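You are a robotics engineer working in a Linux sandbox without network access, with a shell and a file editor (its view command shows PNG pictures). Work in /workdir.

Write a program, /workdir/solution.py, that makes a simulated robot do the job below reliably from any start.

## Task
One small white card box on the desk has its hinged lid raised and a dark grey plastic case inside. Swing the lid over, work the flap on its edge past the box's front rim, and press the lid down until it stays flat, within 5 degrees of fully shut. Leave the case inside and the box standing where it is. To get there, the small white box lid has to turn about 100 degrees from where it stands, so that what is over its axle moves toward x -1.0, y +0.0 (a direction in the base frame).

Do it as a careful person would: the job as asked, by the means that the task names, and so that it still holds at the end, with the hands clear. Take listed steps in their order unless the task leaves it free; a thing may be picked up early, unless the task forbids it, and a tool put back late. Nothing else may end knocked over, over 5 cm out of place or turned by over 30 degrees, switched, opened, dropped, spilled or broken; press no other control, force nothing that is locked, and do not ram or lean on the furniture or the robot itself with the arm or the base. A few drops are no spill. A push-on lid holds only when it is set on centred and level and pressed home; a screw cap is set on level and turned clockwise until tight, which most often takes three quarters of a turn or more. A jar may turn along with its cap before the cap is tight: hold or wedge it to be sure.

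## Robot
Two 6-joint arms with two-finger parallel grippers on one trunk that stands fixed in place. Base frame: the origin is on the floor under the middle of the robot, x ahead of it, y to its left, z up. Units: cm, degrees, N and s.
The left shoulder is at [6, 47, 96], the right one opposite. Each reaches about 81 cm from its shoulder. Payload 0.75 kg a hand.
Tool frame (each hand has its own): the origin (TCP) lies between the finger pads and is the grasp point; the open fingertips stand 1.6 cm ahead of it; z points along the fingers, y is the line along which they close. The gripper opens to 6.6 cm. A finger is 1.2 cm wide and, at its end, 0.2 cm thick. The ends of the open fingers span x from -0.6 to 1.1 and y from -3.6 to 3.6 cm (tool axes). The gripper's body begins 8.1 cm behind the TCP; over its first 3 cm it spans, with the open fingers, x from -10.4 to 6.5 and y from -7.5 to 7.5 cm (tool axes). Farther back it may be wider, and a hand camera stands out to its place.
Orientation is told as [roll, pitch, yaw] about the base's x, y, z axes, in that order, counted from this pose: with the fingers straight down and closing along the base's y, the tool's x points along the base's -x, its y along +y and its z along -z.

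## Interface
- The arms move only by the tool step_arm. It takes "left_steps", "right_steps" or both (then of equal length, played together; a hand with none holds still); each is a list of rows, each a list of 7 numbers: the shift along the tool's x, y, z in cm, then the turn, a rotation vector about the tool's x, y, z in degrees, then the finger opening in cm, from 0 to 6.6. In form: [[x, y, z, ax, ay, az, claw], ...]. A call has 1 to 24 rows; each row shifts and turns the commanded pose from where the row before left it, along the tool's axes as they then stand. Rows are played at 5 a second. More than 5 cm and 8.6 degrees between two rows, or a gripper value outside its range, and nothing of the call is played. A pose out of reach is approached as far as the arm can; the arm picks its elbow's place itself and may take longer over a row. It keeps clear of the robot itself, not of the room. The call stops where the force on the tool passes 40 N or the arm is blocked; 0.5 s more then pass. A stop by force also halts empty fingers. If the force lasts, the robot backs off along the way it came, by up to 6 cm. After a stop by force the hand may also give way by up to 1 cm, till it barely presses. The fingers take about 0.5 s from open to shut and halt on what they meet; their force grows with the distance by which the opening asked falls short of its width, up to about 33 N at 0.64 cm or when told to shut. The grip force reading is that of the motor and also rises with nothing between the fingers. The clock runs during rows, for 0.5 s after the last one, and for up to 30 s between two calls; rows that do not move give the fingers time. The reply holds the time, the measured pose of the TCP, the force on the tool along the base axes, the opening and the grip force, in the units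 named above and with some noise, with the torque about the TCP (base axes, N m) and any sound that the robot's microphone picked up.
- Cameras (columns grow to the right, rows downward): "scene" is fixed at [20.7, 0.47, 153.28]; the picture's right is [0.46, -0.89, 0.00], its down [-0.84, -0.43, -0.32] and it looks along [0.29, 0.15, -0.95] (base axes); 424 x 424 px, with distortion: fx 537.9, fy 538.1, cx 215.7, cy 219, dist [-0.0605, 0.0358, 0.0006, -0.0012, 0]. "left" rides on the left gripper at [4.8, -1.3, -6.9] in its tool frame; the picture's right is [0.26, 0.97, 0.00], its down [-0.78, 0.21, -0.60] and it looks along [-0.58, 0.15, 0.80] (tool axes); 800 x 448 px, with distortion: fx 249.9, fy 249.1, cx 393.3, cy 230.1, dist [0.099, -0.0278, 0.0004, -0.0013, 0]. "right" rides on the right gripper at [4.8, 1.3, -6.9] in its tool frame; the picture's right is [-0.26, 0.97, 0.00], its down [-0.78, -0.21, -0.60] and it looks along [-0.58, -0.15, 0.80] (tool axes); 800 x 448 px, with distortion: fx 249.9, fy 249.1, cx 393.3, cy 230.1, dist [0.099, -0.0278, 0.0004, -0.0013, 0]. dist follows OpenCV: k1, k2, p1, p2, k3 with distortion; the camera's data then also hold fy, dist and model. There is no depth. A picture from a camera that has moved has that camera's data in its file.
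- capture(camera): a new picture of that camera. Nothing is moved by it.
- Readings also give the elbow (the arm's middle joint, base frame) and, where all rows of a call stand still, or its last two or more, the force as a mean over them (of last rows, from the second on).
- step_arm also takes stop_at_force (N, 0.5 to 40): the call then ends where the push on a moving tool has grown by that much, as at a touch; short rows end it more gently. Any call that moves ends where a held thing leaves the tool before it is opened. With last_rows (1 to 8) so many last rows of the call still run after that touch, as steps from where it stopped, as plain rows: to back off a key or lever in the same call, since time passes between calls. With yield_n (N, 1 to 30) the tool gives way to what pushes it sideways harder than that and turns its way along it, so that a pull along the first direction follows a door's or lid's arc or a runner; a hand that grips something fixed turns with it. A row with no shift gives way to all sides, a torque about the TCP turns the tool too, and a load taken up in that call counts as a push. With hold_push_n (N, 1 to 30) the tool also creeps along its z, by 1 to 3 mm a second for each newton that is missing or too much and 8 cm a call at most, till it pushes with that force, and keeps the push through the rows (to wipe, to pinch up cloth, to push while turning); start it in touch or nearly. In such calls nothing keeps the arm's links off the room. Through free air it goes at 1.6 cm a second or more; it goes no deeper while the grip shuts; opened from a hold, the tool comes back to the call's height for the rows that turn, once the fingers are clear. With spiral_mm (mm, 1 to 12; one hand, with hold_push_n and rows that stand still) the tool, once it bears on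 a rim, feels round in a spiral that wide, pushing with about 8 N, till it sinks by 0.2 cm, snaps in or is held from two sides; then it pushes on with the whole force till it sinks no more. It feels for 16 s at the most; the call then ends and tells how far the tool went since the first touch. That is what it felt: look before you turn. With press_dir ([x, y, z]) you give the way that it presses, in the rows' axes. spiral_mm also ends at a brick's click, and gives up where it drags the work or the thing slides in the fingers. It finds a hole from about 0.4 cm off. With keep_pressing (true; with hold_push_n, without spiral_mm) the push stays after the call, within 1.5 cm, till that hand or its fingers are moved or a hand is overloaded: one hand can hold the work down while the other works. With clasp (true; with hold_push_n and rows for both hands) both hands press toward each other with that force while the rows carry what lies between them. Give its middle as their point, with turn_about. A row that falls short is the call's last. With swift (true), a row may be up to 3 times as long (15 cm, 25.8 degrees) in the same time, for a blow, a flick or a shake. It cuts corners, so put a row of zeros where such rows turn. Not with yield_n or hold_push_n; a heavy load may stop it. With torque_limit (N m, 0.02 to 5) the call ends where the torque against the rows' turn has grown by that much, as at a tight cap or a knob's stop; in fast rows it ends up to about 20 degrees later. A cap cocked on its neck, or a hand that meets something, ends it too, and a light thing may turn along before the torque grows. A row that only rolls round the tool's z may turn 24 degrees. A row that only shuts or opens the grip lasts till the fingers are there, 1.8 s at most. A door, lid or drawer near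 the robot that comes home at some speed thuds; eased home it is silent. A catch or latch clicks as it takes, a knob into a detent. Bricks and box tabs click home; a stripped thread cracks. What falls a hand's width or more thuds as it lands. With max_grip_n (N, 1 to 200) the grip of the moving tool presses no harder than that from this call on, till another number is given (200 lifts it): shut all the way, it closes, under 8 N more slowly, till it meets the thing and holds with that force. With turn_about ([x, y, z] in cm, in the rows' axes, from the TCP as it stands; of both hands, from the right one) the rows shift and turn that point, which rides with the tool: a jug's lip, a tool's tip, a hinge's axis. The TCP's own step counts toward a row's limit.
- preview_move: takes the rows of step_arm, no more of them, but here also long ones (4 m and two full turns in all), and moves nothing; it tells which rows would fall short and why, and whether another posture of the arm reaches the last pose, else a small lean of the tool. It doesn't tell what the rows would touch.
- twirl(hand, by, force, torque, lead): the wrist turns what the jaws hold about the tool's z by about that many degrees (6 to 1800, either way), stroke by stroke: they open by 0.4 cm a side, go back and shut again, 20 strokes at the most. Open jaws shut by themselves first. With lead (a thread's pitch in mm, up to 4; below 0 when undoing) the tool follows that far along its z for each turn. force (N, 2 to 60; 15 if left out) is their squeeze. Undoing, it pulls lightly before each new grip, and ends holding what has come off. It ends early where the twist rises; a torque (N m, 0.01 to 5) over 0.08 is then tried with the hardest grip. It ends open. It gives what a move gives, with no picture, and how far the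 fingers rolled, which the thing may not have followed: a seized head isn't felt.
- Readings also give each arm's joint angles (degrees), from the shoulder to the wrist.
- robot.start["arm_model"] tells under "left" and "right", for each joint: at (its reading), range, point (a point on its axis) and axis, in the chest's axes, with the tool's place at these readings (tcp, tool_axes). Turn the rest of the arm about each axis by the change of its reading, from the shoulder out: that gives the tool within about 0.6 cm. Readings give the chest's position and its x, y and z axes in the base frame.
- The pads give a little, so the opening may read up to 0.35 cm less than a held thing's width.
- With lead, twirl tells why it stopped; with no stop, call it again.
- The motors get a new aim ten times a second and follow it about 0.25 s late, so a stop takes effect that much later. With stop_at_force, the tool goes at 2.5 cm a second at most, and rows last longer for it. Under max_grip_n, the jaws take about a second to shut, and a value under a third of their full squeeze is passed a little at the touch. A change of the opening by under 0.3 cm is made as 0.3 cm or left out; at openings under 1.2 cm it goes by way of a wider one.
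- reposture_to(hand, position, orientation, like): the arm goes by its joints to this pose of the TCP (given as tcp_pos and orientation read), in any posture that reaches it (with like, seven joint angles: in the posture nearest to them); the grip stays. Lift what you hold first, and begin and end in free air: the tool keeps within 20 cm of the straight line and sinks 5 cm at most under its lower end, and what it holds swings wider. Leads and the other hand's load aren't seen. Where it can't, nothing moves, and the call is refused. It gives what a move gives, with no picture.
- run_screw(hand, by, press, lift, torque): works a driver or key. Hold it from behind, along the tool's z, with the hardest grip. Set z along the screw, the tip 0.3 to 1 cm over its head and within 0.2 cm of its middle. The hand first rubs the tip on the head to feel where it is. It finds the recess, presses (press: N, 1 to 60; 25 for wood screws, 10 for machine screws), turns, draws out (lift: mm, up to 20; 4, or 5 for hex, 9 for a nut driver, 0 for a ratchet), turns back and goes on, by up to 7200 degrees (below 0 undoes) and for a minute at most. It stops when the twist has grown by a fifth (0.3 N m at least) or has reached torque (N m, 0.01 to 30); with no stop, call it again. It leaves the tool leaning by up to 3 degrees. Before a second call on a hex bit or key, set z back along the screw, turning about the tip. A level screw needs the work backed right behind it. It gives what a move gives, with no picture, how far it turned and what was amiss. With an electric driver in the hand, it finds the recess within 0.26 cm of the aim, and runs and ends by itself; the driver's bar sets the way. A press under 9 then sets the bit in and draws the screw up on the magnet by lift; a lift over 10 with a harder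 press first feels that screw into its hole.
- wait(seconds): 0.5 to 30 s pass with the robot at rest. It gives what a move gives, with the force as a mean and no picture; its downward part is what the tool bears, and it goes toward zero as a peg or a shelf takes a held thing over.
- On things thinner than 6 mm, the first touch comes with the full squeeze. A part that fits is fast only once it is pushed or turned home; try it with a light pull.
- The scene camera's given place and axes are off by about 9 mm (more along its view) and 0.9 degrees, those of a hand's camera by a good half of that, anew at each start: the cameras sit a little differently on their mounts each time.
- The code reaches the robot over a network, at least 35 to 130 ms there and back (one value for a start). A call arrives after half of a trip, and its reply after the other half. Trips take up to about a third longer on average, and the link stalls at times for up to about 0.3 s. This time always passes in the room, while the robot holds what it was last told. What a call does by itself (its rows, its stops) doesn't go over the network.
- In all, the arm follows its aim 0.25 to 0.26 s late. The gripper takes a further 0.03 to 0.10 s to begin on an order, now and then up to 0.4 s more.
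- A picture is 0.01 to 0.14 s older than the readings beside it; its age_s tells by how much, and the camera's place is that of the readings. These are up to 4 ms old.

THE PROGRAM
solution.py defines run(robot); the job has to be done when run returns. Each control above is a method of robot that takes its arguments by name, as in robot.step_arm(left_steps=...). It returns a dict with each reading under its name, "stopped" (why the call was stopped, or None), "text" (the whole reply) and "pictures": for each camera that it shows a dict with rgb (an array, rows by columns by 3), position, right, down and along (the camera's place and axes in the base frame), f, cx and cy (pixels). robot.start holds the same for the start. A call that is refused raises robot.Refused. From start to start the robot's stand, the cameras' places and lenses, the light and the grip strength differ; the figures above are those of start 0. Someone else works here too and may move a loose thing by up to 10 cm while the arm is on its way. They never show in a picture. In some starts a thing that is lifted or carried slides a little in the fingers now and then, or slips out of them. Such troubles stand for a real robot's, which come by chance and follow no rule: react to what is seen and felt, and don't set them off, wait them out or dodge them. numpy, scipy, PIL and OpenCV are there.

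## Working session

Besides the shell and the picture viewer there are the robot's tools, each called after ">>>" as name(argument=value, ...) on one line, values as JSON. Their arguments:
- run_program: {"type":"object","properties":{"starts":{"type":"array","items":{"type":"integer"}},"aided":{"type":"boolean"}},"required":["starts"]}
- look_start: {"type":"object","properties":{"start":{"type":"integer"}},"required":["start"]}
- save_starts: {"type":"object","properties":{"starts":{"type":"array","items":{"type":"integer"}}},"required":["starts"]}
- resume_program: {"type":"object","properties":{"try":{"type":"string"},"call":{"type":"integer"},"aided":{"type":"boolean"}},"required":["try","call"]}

Start 0 reads:
t: 0.0
left_tcp_pos: [36.97, 19.62, 95.89]
left_orientation: [0.5, 0.5, -0.1]
left_force: [0.6, 0.2, -0.4]
left_torque: [0.05, 0.07, 0.01]
left_gripper_width: 6.59
left_grasp_force: 0.1
left_joint angles: [41.5, 13.2, 0.0, 92.2, 0.0, 75.4, 41.4]
left_elbow: [15.51, 38.59, 123.81]
right_tcp_pos: [38.74, -15.51, 94.72]
right_orientation: [-0.4, 0.7, 0.0]
right_force: [-0.8, -0.8, 0.6]
right_torque: [-0.07, 0.0, 0.03]
right_gripper_width: 6.59
right_grasp_force: 0.0
right_joint angles: [43.8, 21.5, 0.0, 82.0, 0.2, 77.2, 43.7]
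right_elbow: [17.89, -35.5, 121.71]
chest position: [0.0, -0.0, 95.98]
chest axes: [[1.0, -0.0002, 0.0], [0.0002, 1.0, 0.0], [0.0, 0.0, 1.0]]
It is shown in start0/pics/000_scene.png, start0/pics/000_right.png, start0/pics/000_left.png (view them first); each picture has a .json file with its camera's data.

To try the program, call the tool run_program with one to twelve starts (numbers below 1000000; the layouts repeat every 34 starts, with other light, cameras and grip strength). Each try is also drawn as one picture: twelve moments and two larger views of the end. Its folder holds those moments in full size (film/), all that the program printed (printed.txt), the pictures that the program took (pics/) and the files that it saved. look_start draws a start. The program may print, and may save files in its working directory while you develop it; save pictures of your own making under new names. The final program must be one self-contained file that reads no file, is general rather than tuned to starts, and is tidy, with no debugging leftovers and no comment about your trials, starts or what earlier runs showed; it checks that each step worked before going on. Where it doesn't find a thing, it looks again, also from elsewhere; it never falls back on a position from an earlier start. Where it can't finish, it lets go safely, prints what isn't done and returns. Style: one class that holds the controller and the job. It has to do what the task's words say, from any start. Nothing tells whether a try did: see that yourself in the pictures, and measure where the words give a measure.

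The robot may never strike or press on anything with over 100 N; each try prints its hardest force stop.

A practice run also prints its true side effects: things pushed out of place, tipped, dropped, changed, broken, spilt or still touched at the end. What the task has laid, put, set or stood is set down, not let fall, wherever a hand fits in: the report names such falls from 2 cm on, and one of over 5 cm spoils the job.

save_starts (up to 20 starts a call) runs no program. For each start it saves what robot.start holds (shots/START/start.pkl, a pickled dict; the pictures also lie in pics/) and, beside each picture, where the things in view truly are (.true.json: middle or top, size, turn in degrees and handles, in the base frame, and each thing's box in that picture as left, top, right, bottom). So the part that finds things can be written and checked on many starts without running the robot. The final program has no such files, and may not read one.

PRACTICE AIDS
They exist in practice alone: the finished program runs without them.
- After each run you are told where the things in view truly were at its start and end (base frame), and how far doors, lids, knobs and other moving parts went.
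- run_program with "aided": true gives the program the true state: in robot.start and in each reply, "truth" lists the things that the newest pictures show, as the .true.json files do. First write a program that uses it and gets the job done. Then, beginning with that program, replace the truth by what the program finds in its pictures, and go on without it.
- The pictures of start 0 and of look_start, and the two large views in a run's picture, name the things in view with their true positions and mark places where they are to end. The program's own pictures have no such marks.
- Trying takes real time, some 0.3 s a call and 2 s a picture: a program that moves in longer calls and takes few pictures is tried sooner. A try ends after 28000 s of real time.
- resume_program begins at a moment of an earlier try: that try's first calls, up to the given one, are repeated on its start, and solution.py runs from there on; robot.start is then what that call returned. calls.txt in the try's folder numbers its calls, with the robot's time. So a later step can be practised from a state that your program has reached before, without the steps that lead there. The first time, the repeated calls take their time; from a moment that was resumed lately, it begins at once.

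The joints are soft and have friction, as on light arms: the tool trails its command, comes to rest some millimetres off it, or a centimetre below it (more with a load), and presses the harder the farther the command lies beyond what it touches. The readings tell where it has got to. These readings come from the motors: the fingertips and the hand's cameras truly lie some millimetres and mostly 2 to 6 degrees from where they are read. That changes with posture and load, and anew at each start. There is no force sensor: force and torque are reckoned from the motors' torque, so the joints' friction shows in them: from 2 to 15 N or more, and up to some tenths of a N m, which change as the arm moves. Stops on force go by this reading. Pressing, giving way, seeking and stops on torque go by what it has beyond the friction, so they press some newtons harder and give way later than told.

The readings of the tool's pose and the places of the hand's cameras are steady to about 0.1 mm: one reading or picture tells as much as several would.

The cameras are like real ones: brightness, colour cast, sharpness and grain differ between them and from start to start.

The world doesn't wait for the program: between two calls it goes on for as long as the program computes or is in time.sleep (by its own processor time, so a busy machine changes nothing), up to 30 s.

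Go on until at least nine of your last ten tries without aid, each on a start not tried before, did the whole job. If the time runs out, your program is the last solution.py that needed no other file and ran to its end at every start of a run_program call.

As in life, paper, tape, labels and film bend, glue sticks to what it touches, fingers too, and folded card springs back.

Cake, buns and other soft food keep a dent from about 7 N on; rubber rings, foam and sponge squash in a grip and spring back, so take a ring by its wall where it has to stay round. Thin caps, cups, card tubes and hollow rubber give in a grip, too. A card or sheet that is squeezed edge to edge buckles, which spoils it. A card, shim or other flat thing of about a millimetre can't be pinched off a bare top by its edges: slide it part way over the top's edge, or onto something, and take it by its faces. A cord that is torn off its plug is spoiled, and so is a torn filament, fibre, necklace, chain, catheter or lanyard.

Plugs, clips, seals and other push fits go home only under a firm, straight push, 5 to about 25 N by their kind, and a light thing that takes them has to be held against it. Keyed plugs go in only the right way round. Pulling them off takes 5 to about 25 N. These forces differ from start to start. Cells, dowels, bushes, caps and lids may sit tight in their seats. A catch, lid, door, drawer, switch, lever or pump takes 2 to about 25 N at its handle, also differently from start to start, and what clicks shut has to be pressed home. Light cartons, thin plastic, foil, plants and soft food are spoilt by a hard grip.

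```bash
cd /workdir; ls -laR . | head -50; cat start0/pics/*.json; python3 -V; nproc; free -g
```

```text
.:
total 16
drwxr-xr-x  4 agent agent 4096 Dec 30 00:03 .
drwxr-xr-x 22 root  root  4096 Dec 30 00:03 ..
drwxr-xr-x  2 agent agent 4096 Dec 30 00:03 pics
drwxr-xr-x  3 agent agent 4096 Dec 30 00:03 start0

./pics:
total 8
drwxr-xr-x 2 agent agent 4096 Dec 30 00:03 .
drwxr-xr-x 4 agent agent 4096 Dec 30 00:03 ..

./start0:
total 12
drwxr-xr-x 3 agent agent 4096 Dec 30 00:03 .
drwxr-xr-x 4 agent agent 4096 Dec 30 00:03 ..
drwxr-xr-x 2 agent agent 4096 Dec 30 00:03 pics

./start0/pics:
total 1232
drwxr-xr-x 2 agent agent   4096 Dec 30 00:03 .
drwxr-xr-x 3 agent agent   4096 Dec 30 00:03 ..
-rw-r--r-- 1 agent agent    273 Jan  1  1970 000_left.json
-rw-r--r-- 1 agent agent 491906 Jan  1  1970 000_left.png
-rw-r--r-- 1 agent agent    275 Jan  1  1970 000_right.json
-rw-r--r-- 1 agent agent 480914 Jan  1  1970 000_right.png
-rw-r--r-- 1 agent agent    271 Jan  1  1970 000_scene.json
-rw-r--r-- 1 agent agent 259598 Jan  1  1970 000_scene.png
{"position": [32.28, 18.27, 102.91], "right": [-0.2569, 0.9663, 0.0112], "down": [0.7812, 0.2009, 0.591], "along": [0.5689, 0.1607, -0.8066], "f": 249.9, "cx": 393.3, "cy": 230.1, "fy": 249.1, "dist": [0.099, -0.0278, 0.0004, -0.0013, 0], "model": "radial", "age_s": 0.047}{"position": [34.03, -14.22, 101.7], "right": [0.2534, 0.9673, -0.0105], "down": [0.7835, -0.1989, 0.5888], "along": [0.5675, -0.1575, -0.8082], "f": 249.9, "cx": 393.3, "cy": 230.1, "fy": 249.1, "dist": [0.099, -0.0278, 0.0004, -0.0013, 0], "model": "radial", "age_s": 0.02}{"position": [20.7, 0.47, 153.28], "right": [0.4592, -0.8883, 0.0], "down": [-0.841, -0.4347, -0.3222], "along": [0.2862, 0.148, -0.9467], "f": 537.9, "cx": 215.7, "cy": 219.0, "fy": 538.1, "dist":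 [-0.0605, 0.0358, 0.0006, -0.0012, 0], "model": "radial", "age_s": 0.056}Python 3.13.15
2
               total        used        free      shared  buff/cache   available
Mem:               3           0           3           0           0           3
Swap:              0           0           0
```

View /workdir/start0/pics/000_scene.png

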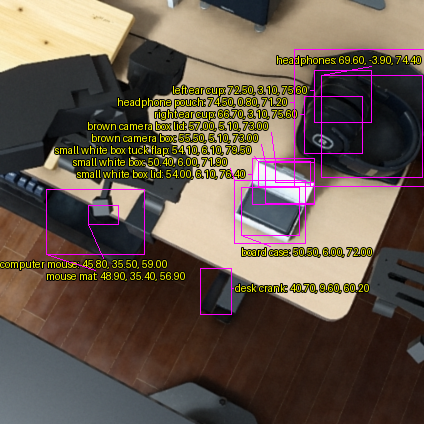

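View /workdir/start0/pics/000_right.png

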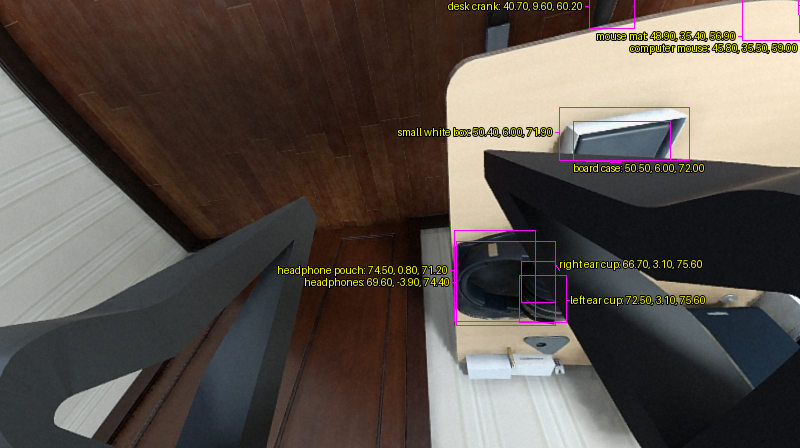

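View /workdir/start0/pics/000_left.png

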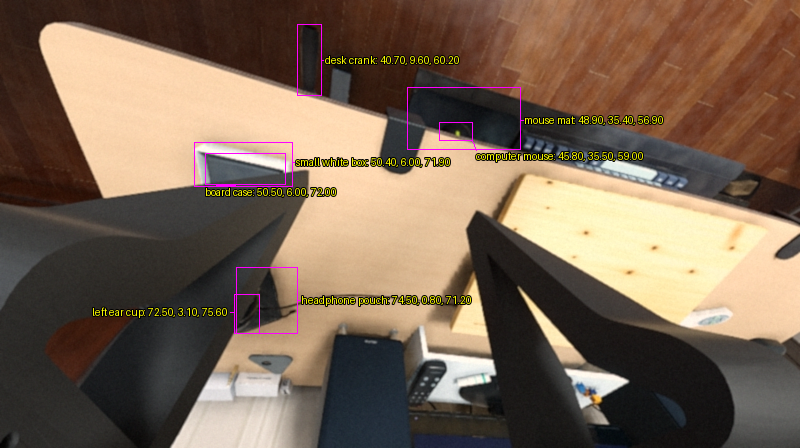

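>>> save_starts(starts=[0,1,2,3,4,5,6,7,8,9,10,11,12,13,14,15,16,17,18,19])

```text
shots/0: start.pkl, pics/000_scene.true.json, pics/000_right.true.json, pics/000_left.true.json
shots/1: start.pkl, pics/000_scene.true.json, pics/000_right.true.json, pics/000_left.true.json
shots/2: start.pkl, pics/000_scene.true.json, pics/000_right.true.json, pics/000_left.true.json
shots/3: start.pkl, pics/000_scene.true.json, pics/000_right.true.json, pics/000_left.true.json
shots/4: start.pkl, pics/000_scene.true.json, pics/000_right.true.json, pics/000_left.true.json
shots/5: start.pkl, pics/000_scene.true.json, pics/000_right.true.json, pics/000_left.true.json
shots/6: start.pkl, pics/000_scene.true.json, pics/000_right.true.json, pics/000_left.true.json
shots/7: start.pkl, pics/000_scene.true.json, pics/000_right.true.json, pics/000_left.true.json
shots/8: start.pkl, pics/000_scene.true.json, pics/000_right.true.json, pics/000_left.true.json
shots/9: start.pkl, pics/000_scene.true.json, pics/000_right.true.json, pics/000_left.true.json
shots/10: start.pkl, pics/000_scene.true.json, pics/000_right.true.json, pics/000_left.true.json
shots/11: start.pkl, pics/000_scene.true.json, pics/000_right.true.json, pics/000_left.true.json
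shots/12: start.pkl, pics/000_scene.true.json, pics/000_right.true.json, pics/000_left.true.json
shots/13: start.pkl, pics/000_scene.true.json, pics/000_right.true.json, pics/000_left.true.json
shots/14: start.pkl, pics/000_scene.true.json, pics/000_right.true.json, pics/000_left.true.json
shots/15: start.pkl, pics/000_scene.true.json, pics/000_right.true.json, pics/000_left.true.json
shots/16: start.pkl, pics/000_scene.true.json, pics/000_right.true.json, pics/000_left.true.json
shots/17: start.pkl, pics/000_scene.true.json, pics/000_right.true.json, pics/000_left.true.json
shots/18: start.pkl, pics/000_scene.true.json, pics/000_right.true.json, pics/000_left.true.json
shots/19: start.pkl, pics/000_scene.true.json, pics/000_right.true.json, pics/000_left.true.json
```

>>> look_start(start=1)

```text
t: 0.0
left_tcp_pos: [34.19, 9.18, 101.21]
left_orientation: [0.7, 0.6, -0.1]
left_force: [0.5, -0.1, 0.2]
left_torque: [-0.02, -0.03, 0.0]
left_gripper_width: 6.6
left_grasp_force: 0.1
left_joint angles: [53.3, 23.6, 0.0, 66.3, 0.1, 91.1, 53.1]
left_elbow: [16.51, 32.99, 121.1]
right_tcp_pos: [43.03, -21.67, 92.49]
right_orientation: [-0.4, 0.6, 0.0]
right_force: [0.2, 0.4, 1.5]
right_torque: [0.04, 0.01, 0.02]
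right_gripper_width: 6.6
right_grasp_force: 0.0
right_joint angles: [34.4, 21.6, 0.0, 86.4, 0.0, 72.8, 34.3]
right_elbow: [19.7, -37.62, 121.71]
chest position: [-0.0, 0.0, 95.99]
chest axes: [[1.0, -0.0002, 0.0], [0.0002, 1.0, 0.0], [0.0, 0.0, 1.0]]
pictures: runs/002_start1/pics/000_scene.png, runs/002_start1/pics/000_right.png, runs/002_start1/pics/000_left.png
```

```bash
cd /workdir; ls shots/0 shots/0/pics; cat shots/0/pics/000_scene.true.json; echo; python3 -c "
import pickle
d=pickle.load(open('shots/0/start.pkl','rb'))
for k,v in d.items():
    if k=='pictures':
        for c,p in v.items(): print(c,{a:(b if a!='rgb' else b.shape) for a,b in p.items()})
    else: print(k,v)
"; pip list 2>/dev/null
```

```text
shots/0:
pics
start.pkl

shots/0/pics:
000_left.json
000_left.png
000_left.true.json
000_right.json
000_right.png
000_right.true.json
000_scene.json
000_scene.png
000_scene.true.json
{"time_s": 0.0, "things": [{"name": "small white box lid", "centre": [54.0, 6.1, 76.4], "handles": [[54.5, 6.1, 79.4]], "moves": "turns", "axis": [0.0, 1.0, 0.0], "pivot": [53.5, 6.1, 73.3], "now": 99.6, "shut_open": [0.0, 150.0], "box": [252, 158, 314, 204]}, {"name": "small white box tuck flap", "centre": [54.1, 6.1, 79.5], "moves": "turns", "axis": [0.0, -1.0, 0.0], "pivot": [54.5, 6.1, 79.1], "now": -36.6, "shut_open": [-40.0, 20.0], "box": [258, 161, 310, 186]}, {"name": "board case", "centre": [50.5, 6.0, 72.0], "size": [8.0, 5.0, 1.8], "yaw": -90.0, "tilt": 0, "foot_top_z": [71.1, 72.9], "box": [241, 187, 299, 235]}, {"name": "small white box", "centre": [50.4, 6.0, 71.9], "size": [9.2, 6.2, 2.5], "yaw": -90.0, "tilt": 0, "foot_top_z": [70.7, 73.2], "box": [234, 180, 305, 243]}, {"name": "brown camera box", "centre": [55.5, 5.1, 73.0], "size": [6.8, 4.6, 2.8], "yaw": -91.0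, "tilt": 90, "foot_top_z": [70.7, 75.3], "box": [265, 162, 314, 203]}, {"name": "brown camera box lid", "centre": [57.0, 5.1, 73.0], "handles": [[57.0, 5.1, 75.3]], "moves": "turns", "axis": [0.02, 1.0, 0.0], "pivot": [57.0, 5.1, 70.7], "now": -0.0, "shut_open": [0.0, 150.0], "box": [275, 162, 314, 182]}, {"name": "desk crank", "centre": [40.7, 9.6, 60.2], "handles": [[37.2, 9.5, 56.0]], "moves": "turns", "axis": [1.0, 0.0, 0.0], "pivot": [43.6, 9.7, 65.2], "now": -0.0, "shut_open": [0.0, 14400.0], "box": [200, 268, 231, 314]}, {"name": "headphones", "centre": [69.6, -3.9, 74.4], "size": [14.6, 14.5, 7.8], "yaw": -90.0, "tilt": 9, "foot_top_z": [69.4, 79.5], "box": [321, 75, 422, 177]}, {"name": "right ear cup", "centre": [66.7, 3.1, 75.6], "moves": "turns", "axis": [0.0, -0.16, 0.99], "pivot": [65.1, 3.1, 75.6], "now": 0.0, "shut_open": [0.0, 25.0], "box": [304, 96, 362, 153]}, {"name": "computer mouse", "centre": [45.8, 35.5, 59.0], "size": [6.7, 12.4, 3.9], "yaw": -77.0, "tilt": 0, "foot_top_z": [57.1, 61.0], "box": [88, 205, 118, 224]}, {"name": "left ear cup", "centre": [72.5, 3.1, 75.6], "moves": "turns", "axis": [0.0, -0.16, 0.99], "pivot": [74.1, 3.1, 75.6], "now": -0.0, "shut_open": [0.0, -25.0], "box": [314, 70, 371, 122]}, {"name": "mouse mat", "centre": [48.9, 35.4, 56.9], "size": [19.9, 25.0, 0.3], "yaw": -90.0, "tilt": 0, "foot_top_z": [56.8, 57.1], "box": [46, 189, 144, 254]}, {"name": "headphone pouch", "centre": [74.5, 0.8, 71.2], "size": [24.0, 25.0, 1.2], "yaw": -90.0, "tilt": 0, "foot_top_z": [70.6, 71.8], "box": [294, 49, 436, 186]}]}
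stopped None
text t: 0.0
left_tcp_pos: [36.97, 19.62, 95.89]
left_orientation: [0.5, 0.5, -0.1]
left_force: [0.6, 0.2, -0.4]
left_torque: [0.05, 0.07, 0.01]
left_gripper_width: 6.59
left_grasp_force: 0.1
left_joint angles: [41.5, 13.2, 0.0, 92.2, 0.0, 75.4, 41.4]
left_elbow: [15.51, 38.59, 123.81]
right_tcp_pos: [38.74, -15.51, 94.72]
right_orientation: [-0.4, 0.7, 0.0]
right_force: [-0.8, -0.8, 0.6]
right_torque: [-0.07, 0.0, 0.03]
right_gripper_width: 6.59
right_grasp_force: 0.0
right_joint angles: [43.8, 21.5, 0.0, 82.0, 0.2, 77.2, 43.7]
right_elbow: [17.89, -35.5, 121.71]
chest position: [0.0, -0.0, 95.98]
chest axes: [[1.0, -0.0002, 0.0], [0.0002, 1.0, 0.0], [0.0, 0.0, 1.0]]
t 0.0
left_tcp_pos [36.97, 19.62, 95.89]
left_orientation [0.5, 0.5, -0.1]
left_force [0.6, 0.2, -0.4]
left_torque [0.05, 0.07, 0.01]
left_gripper_width 6.59
left_grasp_force 0.1
left_joint angles [41.5, 13.2, 0.0, 92.2, 0.0, 75.4, 41.4]
left_elbow [15.51, 38.59, 123.81]
right_tcp_pos [38.74, -15.51, 94.72]
right_orientation [-0.4, 0.7, 0.0]
right_force [-0.8, -0.8, 0.6]
right_torque [-0.07, 0.0, 0.03]
right_gripper_width 6.59
right_grasp_force 0.0
right_joint angles [43.8, 21.5, 0.0, 82.0, 0.2, 77.2, 43.7]
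right_elbow [17.89, -35.5, 121.71]
chest position [0.0, -0.0, 95.98]
chest axes [[1.0, -0.0002, 0.0], [0.0002, 1.0, 0.0], [0.0, 0.0, 1.0]]
scene {'position': array([ 20.7 ,   0.47, 153.28]), 'right': array([ 0.4592, -0.8883,  0.    ]), 'down': array([-0.841 , -0.4347, -0.3222]), 'along': array([ 0.2862,  0.148 , -0.9467]), 'f': 537.9, 'cx': 215.7, 'cy': 219.0, 'fy': 538.1, 'dist': array([-0.0605,  0.0358,  0.0006, -0.0012,  0.    ]), 'model': 'radial', 'age_s': 0.056, 'rgb': (424, 424, 3)}
right {'position': array([ 34.03, -14.22, 101.7 ]), 'right': array([ 0.2534,  0.9673, -0.0105]), 'down': array([ 0.7835, -0.1989,  0.5888]), 'along': array([ 0.5675, -0.1575, -0.8082]), 'f': 249.9, 'cx': 393.3, 'cy': 230.1, 'fy': 249.1, 'dist': array([ 0.099 , -0.0278,  0.0004, -0.0013,  0.    ]), 'model': 'radial', 'age_s': 0.02, 'rgb': (448, 800, 3)}
left {'position': array([ 32.28,  18.27, 102.91]), 'right': array([-0.2569,  0.9663,  0.0112]), 'down': array([0.7812, 0.2009, 0.591 ]), 'along': array([ 0.5689,  0.1607, -0.8066]), 'f': 249.9, 'cx': 393.3, 'cy': 230.1, 'fy': 249.1, 'dist': array([ 0.099 , -0.0278,  0.0004, -0.0013,  0.    ]), 'model': 'radial', 'age_s': 0.047, 'rgb': (448, 800, 3)}
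arm_model {'left': {'at': [41.54, 13.23, 0.0, 92.17, -0.04, 75.37, 41.43], 'range': [[-175.0, 175.0], [-104.0, 70.0], [0.0, 0.0], [2.0, 178.0], [-175.0, 175.0], [-105.0, 126.0], [-175.0, 175.0]], 'point': [[6.0, 47.0, -4.8], [6.0, 47.0, 0.0], [6.0, 47.0, 0.0], [15.48, 38.6, 27.84], [29.91, 25.82, 22.53], [37.13, 19.42, 19.88], [37.03, 19.52, 9.4]], 'axis': [[0.0, 0.0, -1.0], [0.6632, 0.7485, 0.0], [0.0, 0.0, 0.0], [0.6632, 0.7485, 0.0], [-0.7216, 0.6394, 0.2655], [0.6633, 0.7483, 0.0007], [0.0095, -0.0093, 0.9999]], 'slides': [False, False, False, False, False, False, False], 'tcp': [36.94, 19.61, -0.1], 'tool_axes': [[-1.0, 0.0013, 0.0087], [0.0014, 1.0, 0.0093], [-0.0087, 0.0093, -0.9999]]}, 'right': {'at': [43.81, 21.53, 0.0, 82.02, 0.19, 77.23, 43.7], 'range': [[-175.0, 175.0], [-104.0, 70.0], [0.0, 0.0], [2.0, 178.0], [-175.0, 175.0], [-105.0, 126.0], [-175.0, 175.0]], 'point': [[6.0, -47.0, -4.81], [6.0, -47.0, 0.0], [6.0, -47.0, 0.0], [17.94, -35.54, 25.72], [31.98, -22.08, 21.03], [38.99, -15.35, 18.69], [38.86, -15.43, 8.21]], 'axis': [[0.0, 0.0, 1.0], [-0.6922, 0.7217, 0.0], [0.0, 0.0, 0.0], [-0.6922, 0.7217, 0.0], [0.7016, 0.6729, -0.2345], [-0.6917, 0.7222, 0.0032], [-0.0122, -0.0073, -0.9999]], 'slides': [False, False, False, False, False, False, False], 'tcp': [38.76, -15.5, -1.29], 'tool_axes': [[-0.9999, -0.0002, 0.0114], [-0.0003, 1.0, -0.0073], [-0.0114, -0.0073, -0.9999]]}}
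```

```bash
cd /workdir; python3 -c "
from PIL import Image
import numpy as np
ims=[Image.open(f'shots/{i}/pics/000_scene.png').convert('RGB') for i in range(20)]
W=Image.new('RGB',(424*4,424*3))
for i in range(12): W.paste(ims[i],((i%4)*424,(i//4)*424))
W.save('/tmp/m1.png')
"
```

```text
(no output)
```

View /tmp/m1.png

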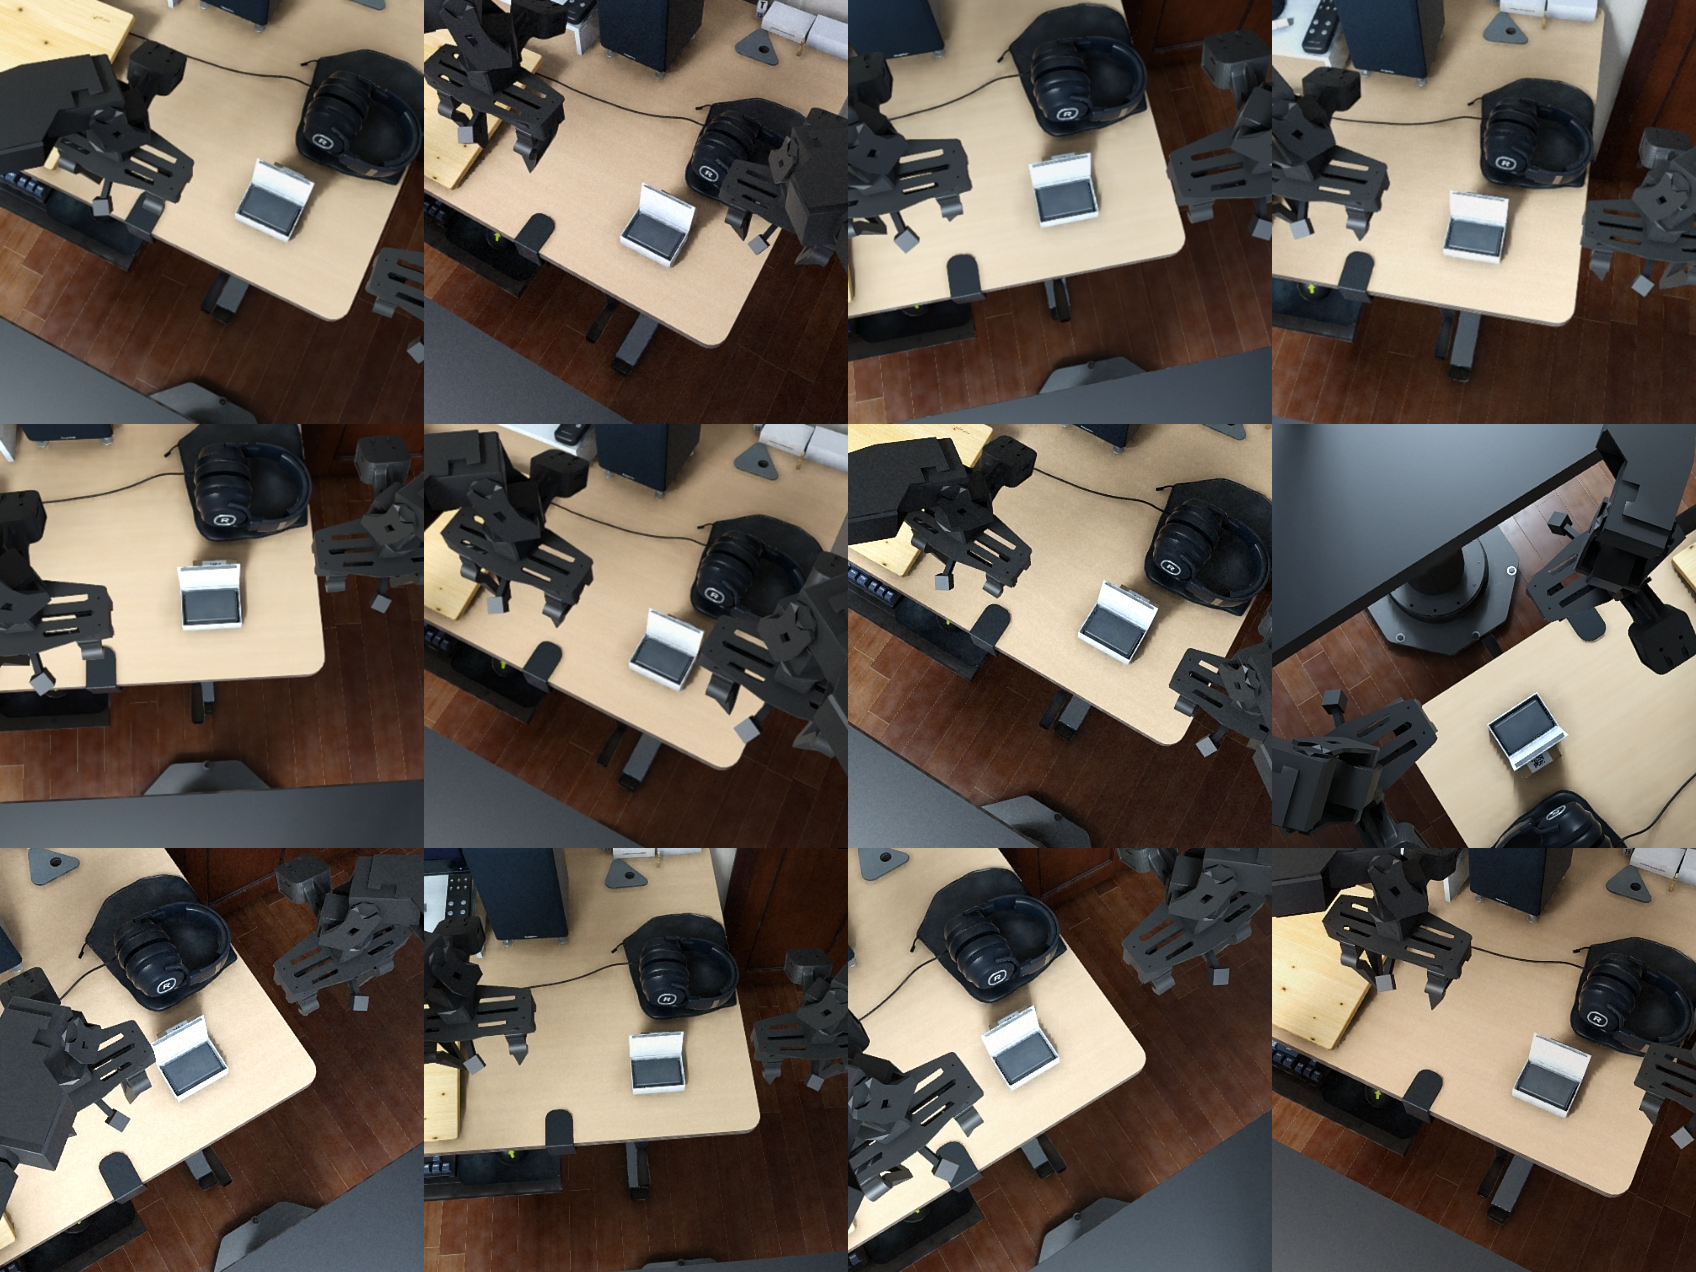

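```bash
cd /workdir; python3 -c "
import json,pickle
for i in range(20):
    T={t['name']:t for t in json.load(open(f'shots/{i}/pics/000_scene.true.json'))['things']}
    d=pickle.load(open(f'shots/{i}/start.pkl','rb'))
    b=T['small white box'];l=T['small white box lid'];f=T['small white box tuck flap'];c=T.get('brown camera box')
    print(i,b['centre'],b['size'],b['yaw'],b['foot_top_z'],'lid',l['pivot'],l['axis'],l['now'],'flap',f['pivot'],f['now'],'brown',c and c['centre'], 'case',T['board case']['centre'],T['board case']['yaw'])
    print('      cam',d['pictures']['scene']['position'],d['pictures']['scene']['f'],d['pictures']['scene']['rgb'].shape,d['left_tcp_pos'],d['right_tcp_pos'],d['chest position'])
"
python3 -c "
from PIL import Image
import json
W=Image.new('RGB',(440*4,440*3))
for i in range(12):
    im=Image.open(f'/workdir/shots/{i}/pics/000_scene.png').convert('RGB')
    T={t['name']:t for t in json.load(open(f'/workdir/shots/{i}/pics/000_scene.true.json'))['things']}
    b=T['small white box']['box'];cx=(b[0]+b[2])//2;cy=(b[1]+b[3])//2-8
    W.paste(im.crop((cx-55,cy-55,cx+55,cy+55)).resize((440,440),Image.BICUBIC),((i%4)*440,(i//4)*440))
W.save('/tmp/m1.png')
"
```

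```text
0 [50.4, 6.0, 71.9] [9.2, 6.2, 2.5] -90.0 [70.7, 73.2] lid [53.5, 6.1, 73.3] [0.0, 1.0, 0.0] 99.6 flap [54.5, 6.1, 79.1] -36.6 brown [55.5, 5.1, 73.0] case [50.5, 6.0, 72.0] -90.0
      cam [ 20.7    0.47 153.28] 537.9 (424, 424, 3) [36.97, 19.62, 95.89] [38.74, -15.51, 94.72] [0.0, -0.0, 95.98]
1 [45.4, -4.0, 71.9] [9.2, 6.2, 2.5] -90.0 [70.7, 73.2] lid [48.5, -3.9, 73.3] [0.0, 1.0, 0.0] 99.6 flap [49.5, -3.9, 79.1] -36.6 brown [50.5, -4.9, 73.0] case [45.5, -4.0, 72.0] -90.0
      cam [ 11.56 -20.51 150.03] 537.9 (424, 424, 3) [34.19, 9.18, 101.21] [43.03, -21.67, 92.49] [-0.0, 0.0, 95.99]
2 [45.4, 1.0, 71.9] [9.2, 6.2, 2.5] -90.0 [70.7, 73.2] lid [48.5, 1.1, 73.3] [0.0, 1.0, 0.0] 99.6 flap [49.5, 1.1, 79.1] -36.6 brown [50.5, 0.1, 73.0] case [45.5, 1.0, 72.0] -90.0
      cam [ 17.81   5.24 153.61] 537.9 (424, 424, 3) [37.62, 18.33, 100.01] [32.65, -13.68, 101.27] [0.0, 0.0, 95.99]
3 [50.4, 6.0, 71.9] [9.2, 6.2, 2.5] -90.0 [70.7, 73.2] lid [53.5, 6.1, 73.3] [0.0, 1.0, 0.0] 99.6 flap [54.5, 6.1, 79.1] -36.6 brown None case [50.5, 6.0, 72.0] -90.0
      cam [ 13.21  -2.1  150.55] 537.9 (424, 424, 3) [37.19, 19.09, 99.08] [39.05, -14.78, 94.69] [0.0, -0.01, 96.0]
4 [45.4, -4.0, 71.9] [9.2, 6.2, 2.5] -90.0 [70.7, 73.2] lid [48.5, -3.9, 73.3] [0.0, 1.0, 0.0] 99.6 flap [49.5, -3.9, 79.1] -36.6 brown [50.5, -4.9, 73.0] case [45.5, -4.0, 72.0] -90.0
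      cam [ 20.9   -3.66 154.3 ] 531.9 (424, 424, 3) [33.45, 11.64, 98.93] [41.73, -22.83, 92.69] [0.0, 0.01, 95.99]
5 [45.4, 1.0, 71.9] [9.2, 6.2, 2.5] -90.0 [70.7, 73.2] lid [48.5, 1.1, 73.3] [0.0, 1.0, 0.0] 99.6 flap [49.5, 1.1, 79.1] -36.6 brown [50.5, 0.1, 73.0] case [45.5, 1.0, 72.0] -90.0
      cam [ 12.68 -12.87 151.34] 537.9 (424, 424, 3) [33.28, 12.16, 100.66] [31.89, -15.38, 102.79] [-0.01, -0.02, 96.01]
6 [50.4, 6.0, 71.9] [9.2, 6.2, 2.5] -90.0 [70.7, 73.2] lid [53.5, 6.1, 73.3] [0.0, 1.0, 0.0] 99.6 flap [54.5, 6.1, 79.1] -36.6 brown [55.5, 5.1, 73.0] case [50.5, 6.0, 72.0] -90.0
      cam [ 22.15  -1.32 153.08] 537.9 (424, 424, 3) [41.05, 22.32, 93.74] [40.03, -11.75, 92.62] [0.0, 0.01, 96.0]
7 [45.4, -4.0, 71.9] [9.2, 6.2, 2.5] -90.0 [70.7, 73.2] lid [48.5, -3.9, 73.3] [0.0, 1.0, 0.0] 99.6 flap [49.5, -3.9, 79.1] -36.6 brown [50.5, -4.9, 73.0] case [45.5, -4.0, 72.0] -90.0
      cam [ 39.73  -6.   155.21] 537.9 (424, 424, 3) [33.97, 9.76, 99.11] [37.57, -18.38, 101.96] [0.01, 0.01, 95.99]
8 [45.4, 1.0, 71.9] [9.2, 6.2, 2.5] -90.0 [70.7, 73.2] lid [48.5, 1.1, 73.3] [0.0, 1.0, 0.0] 99.6 flap [49.5, 1.1, 79.1] -36.6 brown [50.5, 0.1, 73.0] case [45.5, 1.0, 72.0] -90.0
      cam [ 20.29  11.75 153.13] 537.9 (424, 424, 3) [39.12, 14.61, 95.68] [38.74, -15.58, 93.24] [-0.0, -0.0, 96.0]
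9 [50.4, 6.0, 71.9] [9.2, 6.2, 2.5] -90.0 [70.7, 73.2] lid [53.5, 6.1, 73.3] [0.0, 1.0, 0.0] 99.6 flap [54.5, 6.1, 79.1] -36.6 brown [55.5, 5.1, 73.0] case [50.5, 6.0, 72.0] -90.0
      cam [ 15.6   11.78 150.9 ] 500.8 (424, 424, 3) [42.69, 28.48, 98.92] [40.29, -10.85, 92.37] [-0.01, 0.0, 96.0]
10 [45.4, -4.0, 71.9] [9.2, 6.2, 2.5] -90.0 [70.7, 73.2] lid [48.5, -3.9, 73.3] [0.0, 1.0, 0.0] 99.6 flap [49.5, -3.9, 79.1] -36.6 brown [50.5, -4.9, 73.0] case [45.5, -4.0, 72.0] -90.0
      cam [ 19.5    6.02 153.1 ] 537.9 (424, 424, 3) [33.3, 12.07, 100.97] [36.04, -21.14, 100.17] [0.01, 0.0, 96.0]
11 [45.4, 1.0, 71.9] [9.2, 6.2, 2.5] -90.0 [70.7, 73.2] lid [48.5, 1.1, 73.3] [0.0, 1.0, 0.0] 99.6 flap [49.5, 1.1, 79.1] -36.6 brown None case [45.5, 1.0, 72.0] -90.0
      cam [  8.6   -6.32 150.23] 537.9 (424, 424, 3) [37.77, 18.05, 98.39] [37.96, -17.38, 93.39] [-0.0, 0.0, 95.99]
12 [50.4, 6.0, 71.9] [9.2, 6.2, 2.5] -90.0 [70.7, 73.2] lid [53.5, 6.1, 73.3] [0.0, 1.0, 0.0] 99.6 flap [54.5, 6.1, 79.1] -36.6 brown [55.5, 5.1, 73.0] case [50.5, 6.0, 72.0] -90.0
      cam [ 38.65  26.82 154.43] 537.9 (424, 424, 3) [43.73, 27.78, 100.38] [39.86, -12.36, 94.5] [-0.0, 0.0, 96.01]
13 [45.4, -4.0, 71.9] [9.2, 6.2, 2.5] -90.0 [70.7, 73.2] lid [48.5, -3.9, 73.3] [0.0, 1.0, 0.0] 99.6 flap [49.5, -3.9, 79.1] -36.6 brown [50.5, -4.9, 73.0] case [45.5, -4.0, 72.0] -90.0
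      cam [ 12.64   8.64 150.65] 537.9 (424, 424, 3) [40.22, 11.49, 96.43] [36.19, -20.95, 98.55] [0.01, -0.01, 95.99]
14 [45.4, 1.0, 71.9] [9.2, 6.2, 2.5] -90.0 [70.7, 73.2] lid [48.5, 1.1, 73.3] [0.0, 1.0, 0.0] 99.6 flap [49.5, 1.1, 79.1] -36.6 brown [50.5, 0.1, 73.0] case [45.5, 1.0, 72.0] -90.0
      cam [ 15.16  16.06 151.46] 537.9 (424, 424, 3) [38.13, 17.2, 99.6] [40.07, -11.84, 95.84] [0.02, 0.0, 96.01]
15 [45.4, -4.0, 71.9] [9.2, 6.2, 2.5] -90.0 [70.7, 73.2] lid [48.5, -3.9, 73.3] [0.0, 1.0, 0.0] 99.6 flap [49.5, -3.9, 79.1] -36.6 brown [50.5, -4.9, 73.0] case [45.5, -4.0, 72.0] -90.0
      cam [ 11.75  -4.75 151.83] 537.9 (424, 424, 3) [40.01, 12.15, 94.66] [38.32, -23.46, 101.92] [0.0, -0.0, 96.0]
16 [45.4, 1.0, 71.9] [9.2, 6.2, 2.5] -90.0 [70.7, 73.2] lid [48.5, 1.1, 73.3] [0.0, 1.0, 0.0] 99.6 flap [49.5, 1.1, 79.1] -36.6 brown [50.5, 0.1, 73.0] case [45.5, 1.0, 72.0] -90.0
      cam [ -1.17  16.8  184.82] 537.9 (424, 424, 3) [43.59, 21.46, 94.78] [41.03, -19.65, 97.39] [0.01, -0.01, 96.01]
17 [45.4, -4.0, 71.9] [9.2, 6.2, 2.5] -90.0 [70.7, 73.2] lid [48.5, -3.9, 73.3] [0.0, 1.0, 0.0] 99.6 flap [49.5, -3.9, 79.1] -36.6 brown [50.5, -4.9, 73.0] case [45.5, -4.0, 72.0] -90.0
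      cam [ 11.79  11.97 151.77] 537.9 (424, 424, 3) [38.49, 16.32, 97.34] [35.3, -22.44, 102.89] [-0.01, -0.01, 95.99]
18 [45.4, 1.0, 71.9] [9.2, 6.2, 2.5] -90.0 [70.7, 73.2] lid [48.5, 1.1, 73.3] [0.0, 1.0, 0.0] 99.6 flap [49.5, 1.1, 79.1] -36.6 brown [50.5, 0.1, 73.0] case [45.5, 1.0, 72.0] -90.0
      cam [ 19.45   6.82 153.68] 531.0 (424, 424, 3) [37.47, 18.62, 100.16] [37.22, -18.99, 96.4] [-0.02, -0.01, 96.0]
19 [45.4, -4.0, 71.9] [9.2, 6.2, 2.5] -90.0 [70.7, 73.2] lid [48.5, -3.9, 73.3] [0.0, 1.0, 0.0] 99.6 flap [49.5, -3.9, 79.1] -36.6 brown [50.5, -4.9, 73.0] case [45.5, -4.0, 72.0] -90.0
      cam [ 38.37  -7.8  155.89] 537.9 (424, 424, 3) [34.48, 8.17, 97.45] [41.73, -26.32, 93.5] [0.01, 0.0, 96.0]
```

View /tmp/m1.png

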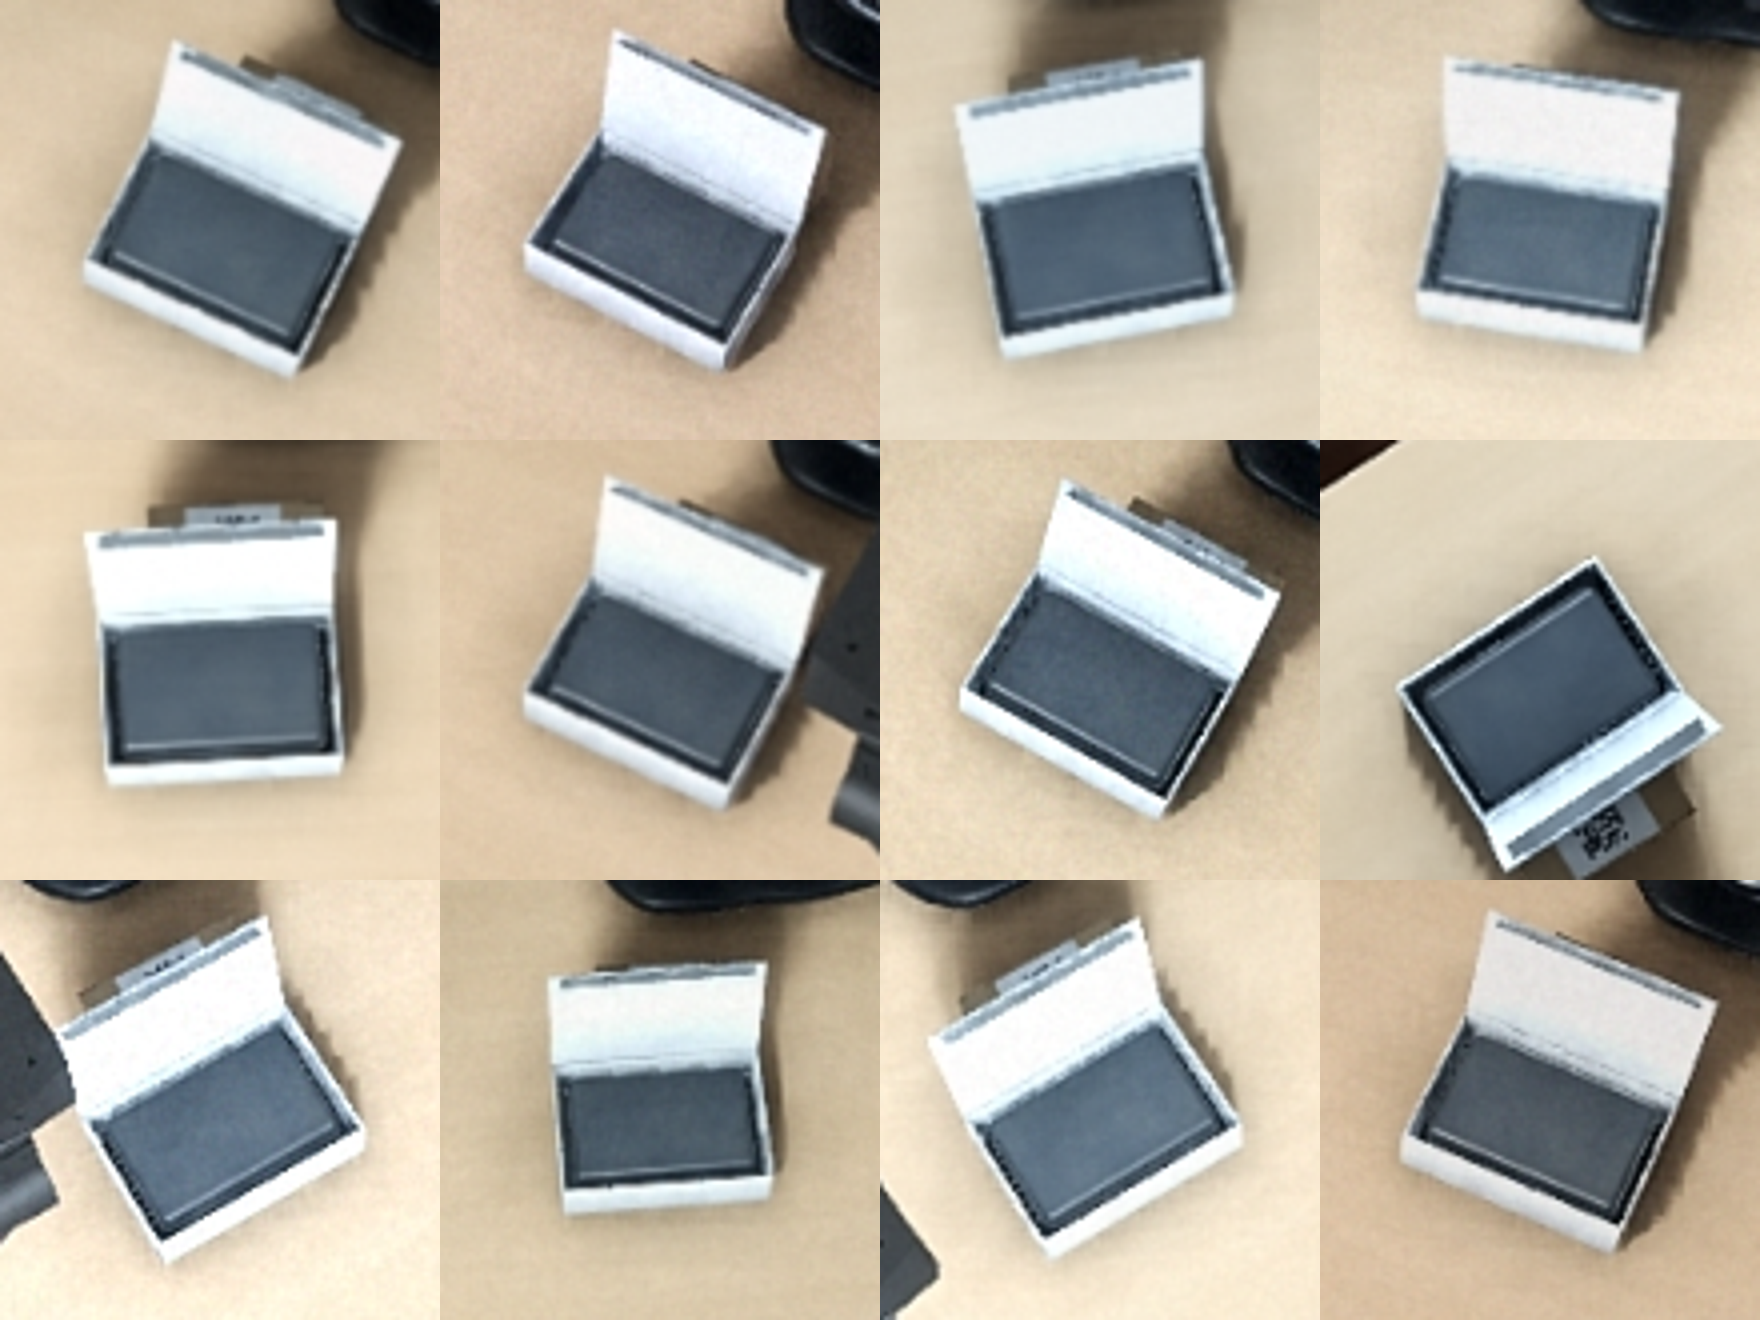

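>>> save_starts(starts=[20,21,22,23,24,25,26,27,28,29,30,31,32,33])

```text
shots/20: start.pkl, pics/000_scene.true.json, pics/000_right.true.json, pics/000_left.true.json
shots/21: start.pkl, pics/000_scene.true.json, pics/000_right.true.json, pics/000_left.true.json
shots/22: start.pkl, pics/000_scene.true.json, pics/000_right.true.json, pics/000_left.true.json
shots/23: start.pkl, pics/000_scene.true.json, pics/000_right.true.json, pics/000_left.true.json
shots/24: start.pkl, pics/000_scene.true.json, pics/000_right.true.json, pics/000_left.true.json
shots/25: start.pkl, pics/000_scene.true.json, pics/000_right.true.json, pics/000_left.true.json
shots/26: start.pkl, pics/000_scene.true.json, pics/000_right.true.json, pics/000_left.true.json
shots/27: start.pkl, pics/000_scene.true.json, pics/000_right.true.json, pics/000_left.true.json
shots/28: start.pkl, pics/000_scene.true.json, pics/000_right.true.json, pics/000_left.true.json
shots/29: start.pkl, pics/000_scene.true.json, pics/000_right.true.json, pics/000_left.true.json
shots/30: start.pkl, pics/000_scene.true.json, pics/000_right.true.json, pics/000_left.true.json
shots/31: start.pkl, pics/000_scene.true.json, pics/000_right.true.json, pics/000_left.true.json
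shots/32: start.pkl, pics/000_scene.true.json, pics/000_right.true.json, pics/000_left.true.json
shots/33: start.pkl, pics/000_scene.true.json, pics/000_right.true.json, pics/000_left.true.json
```

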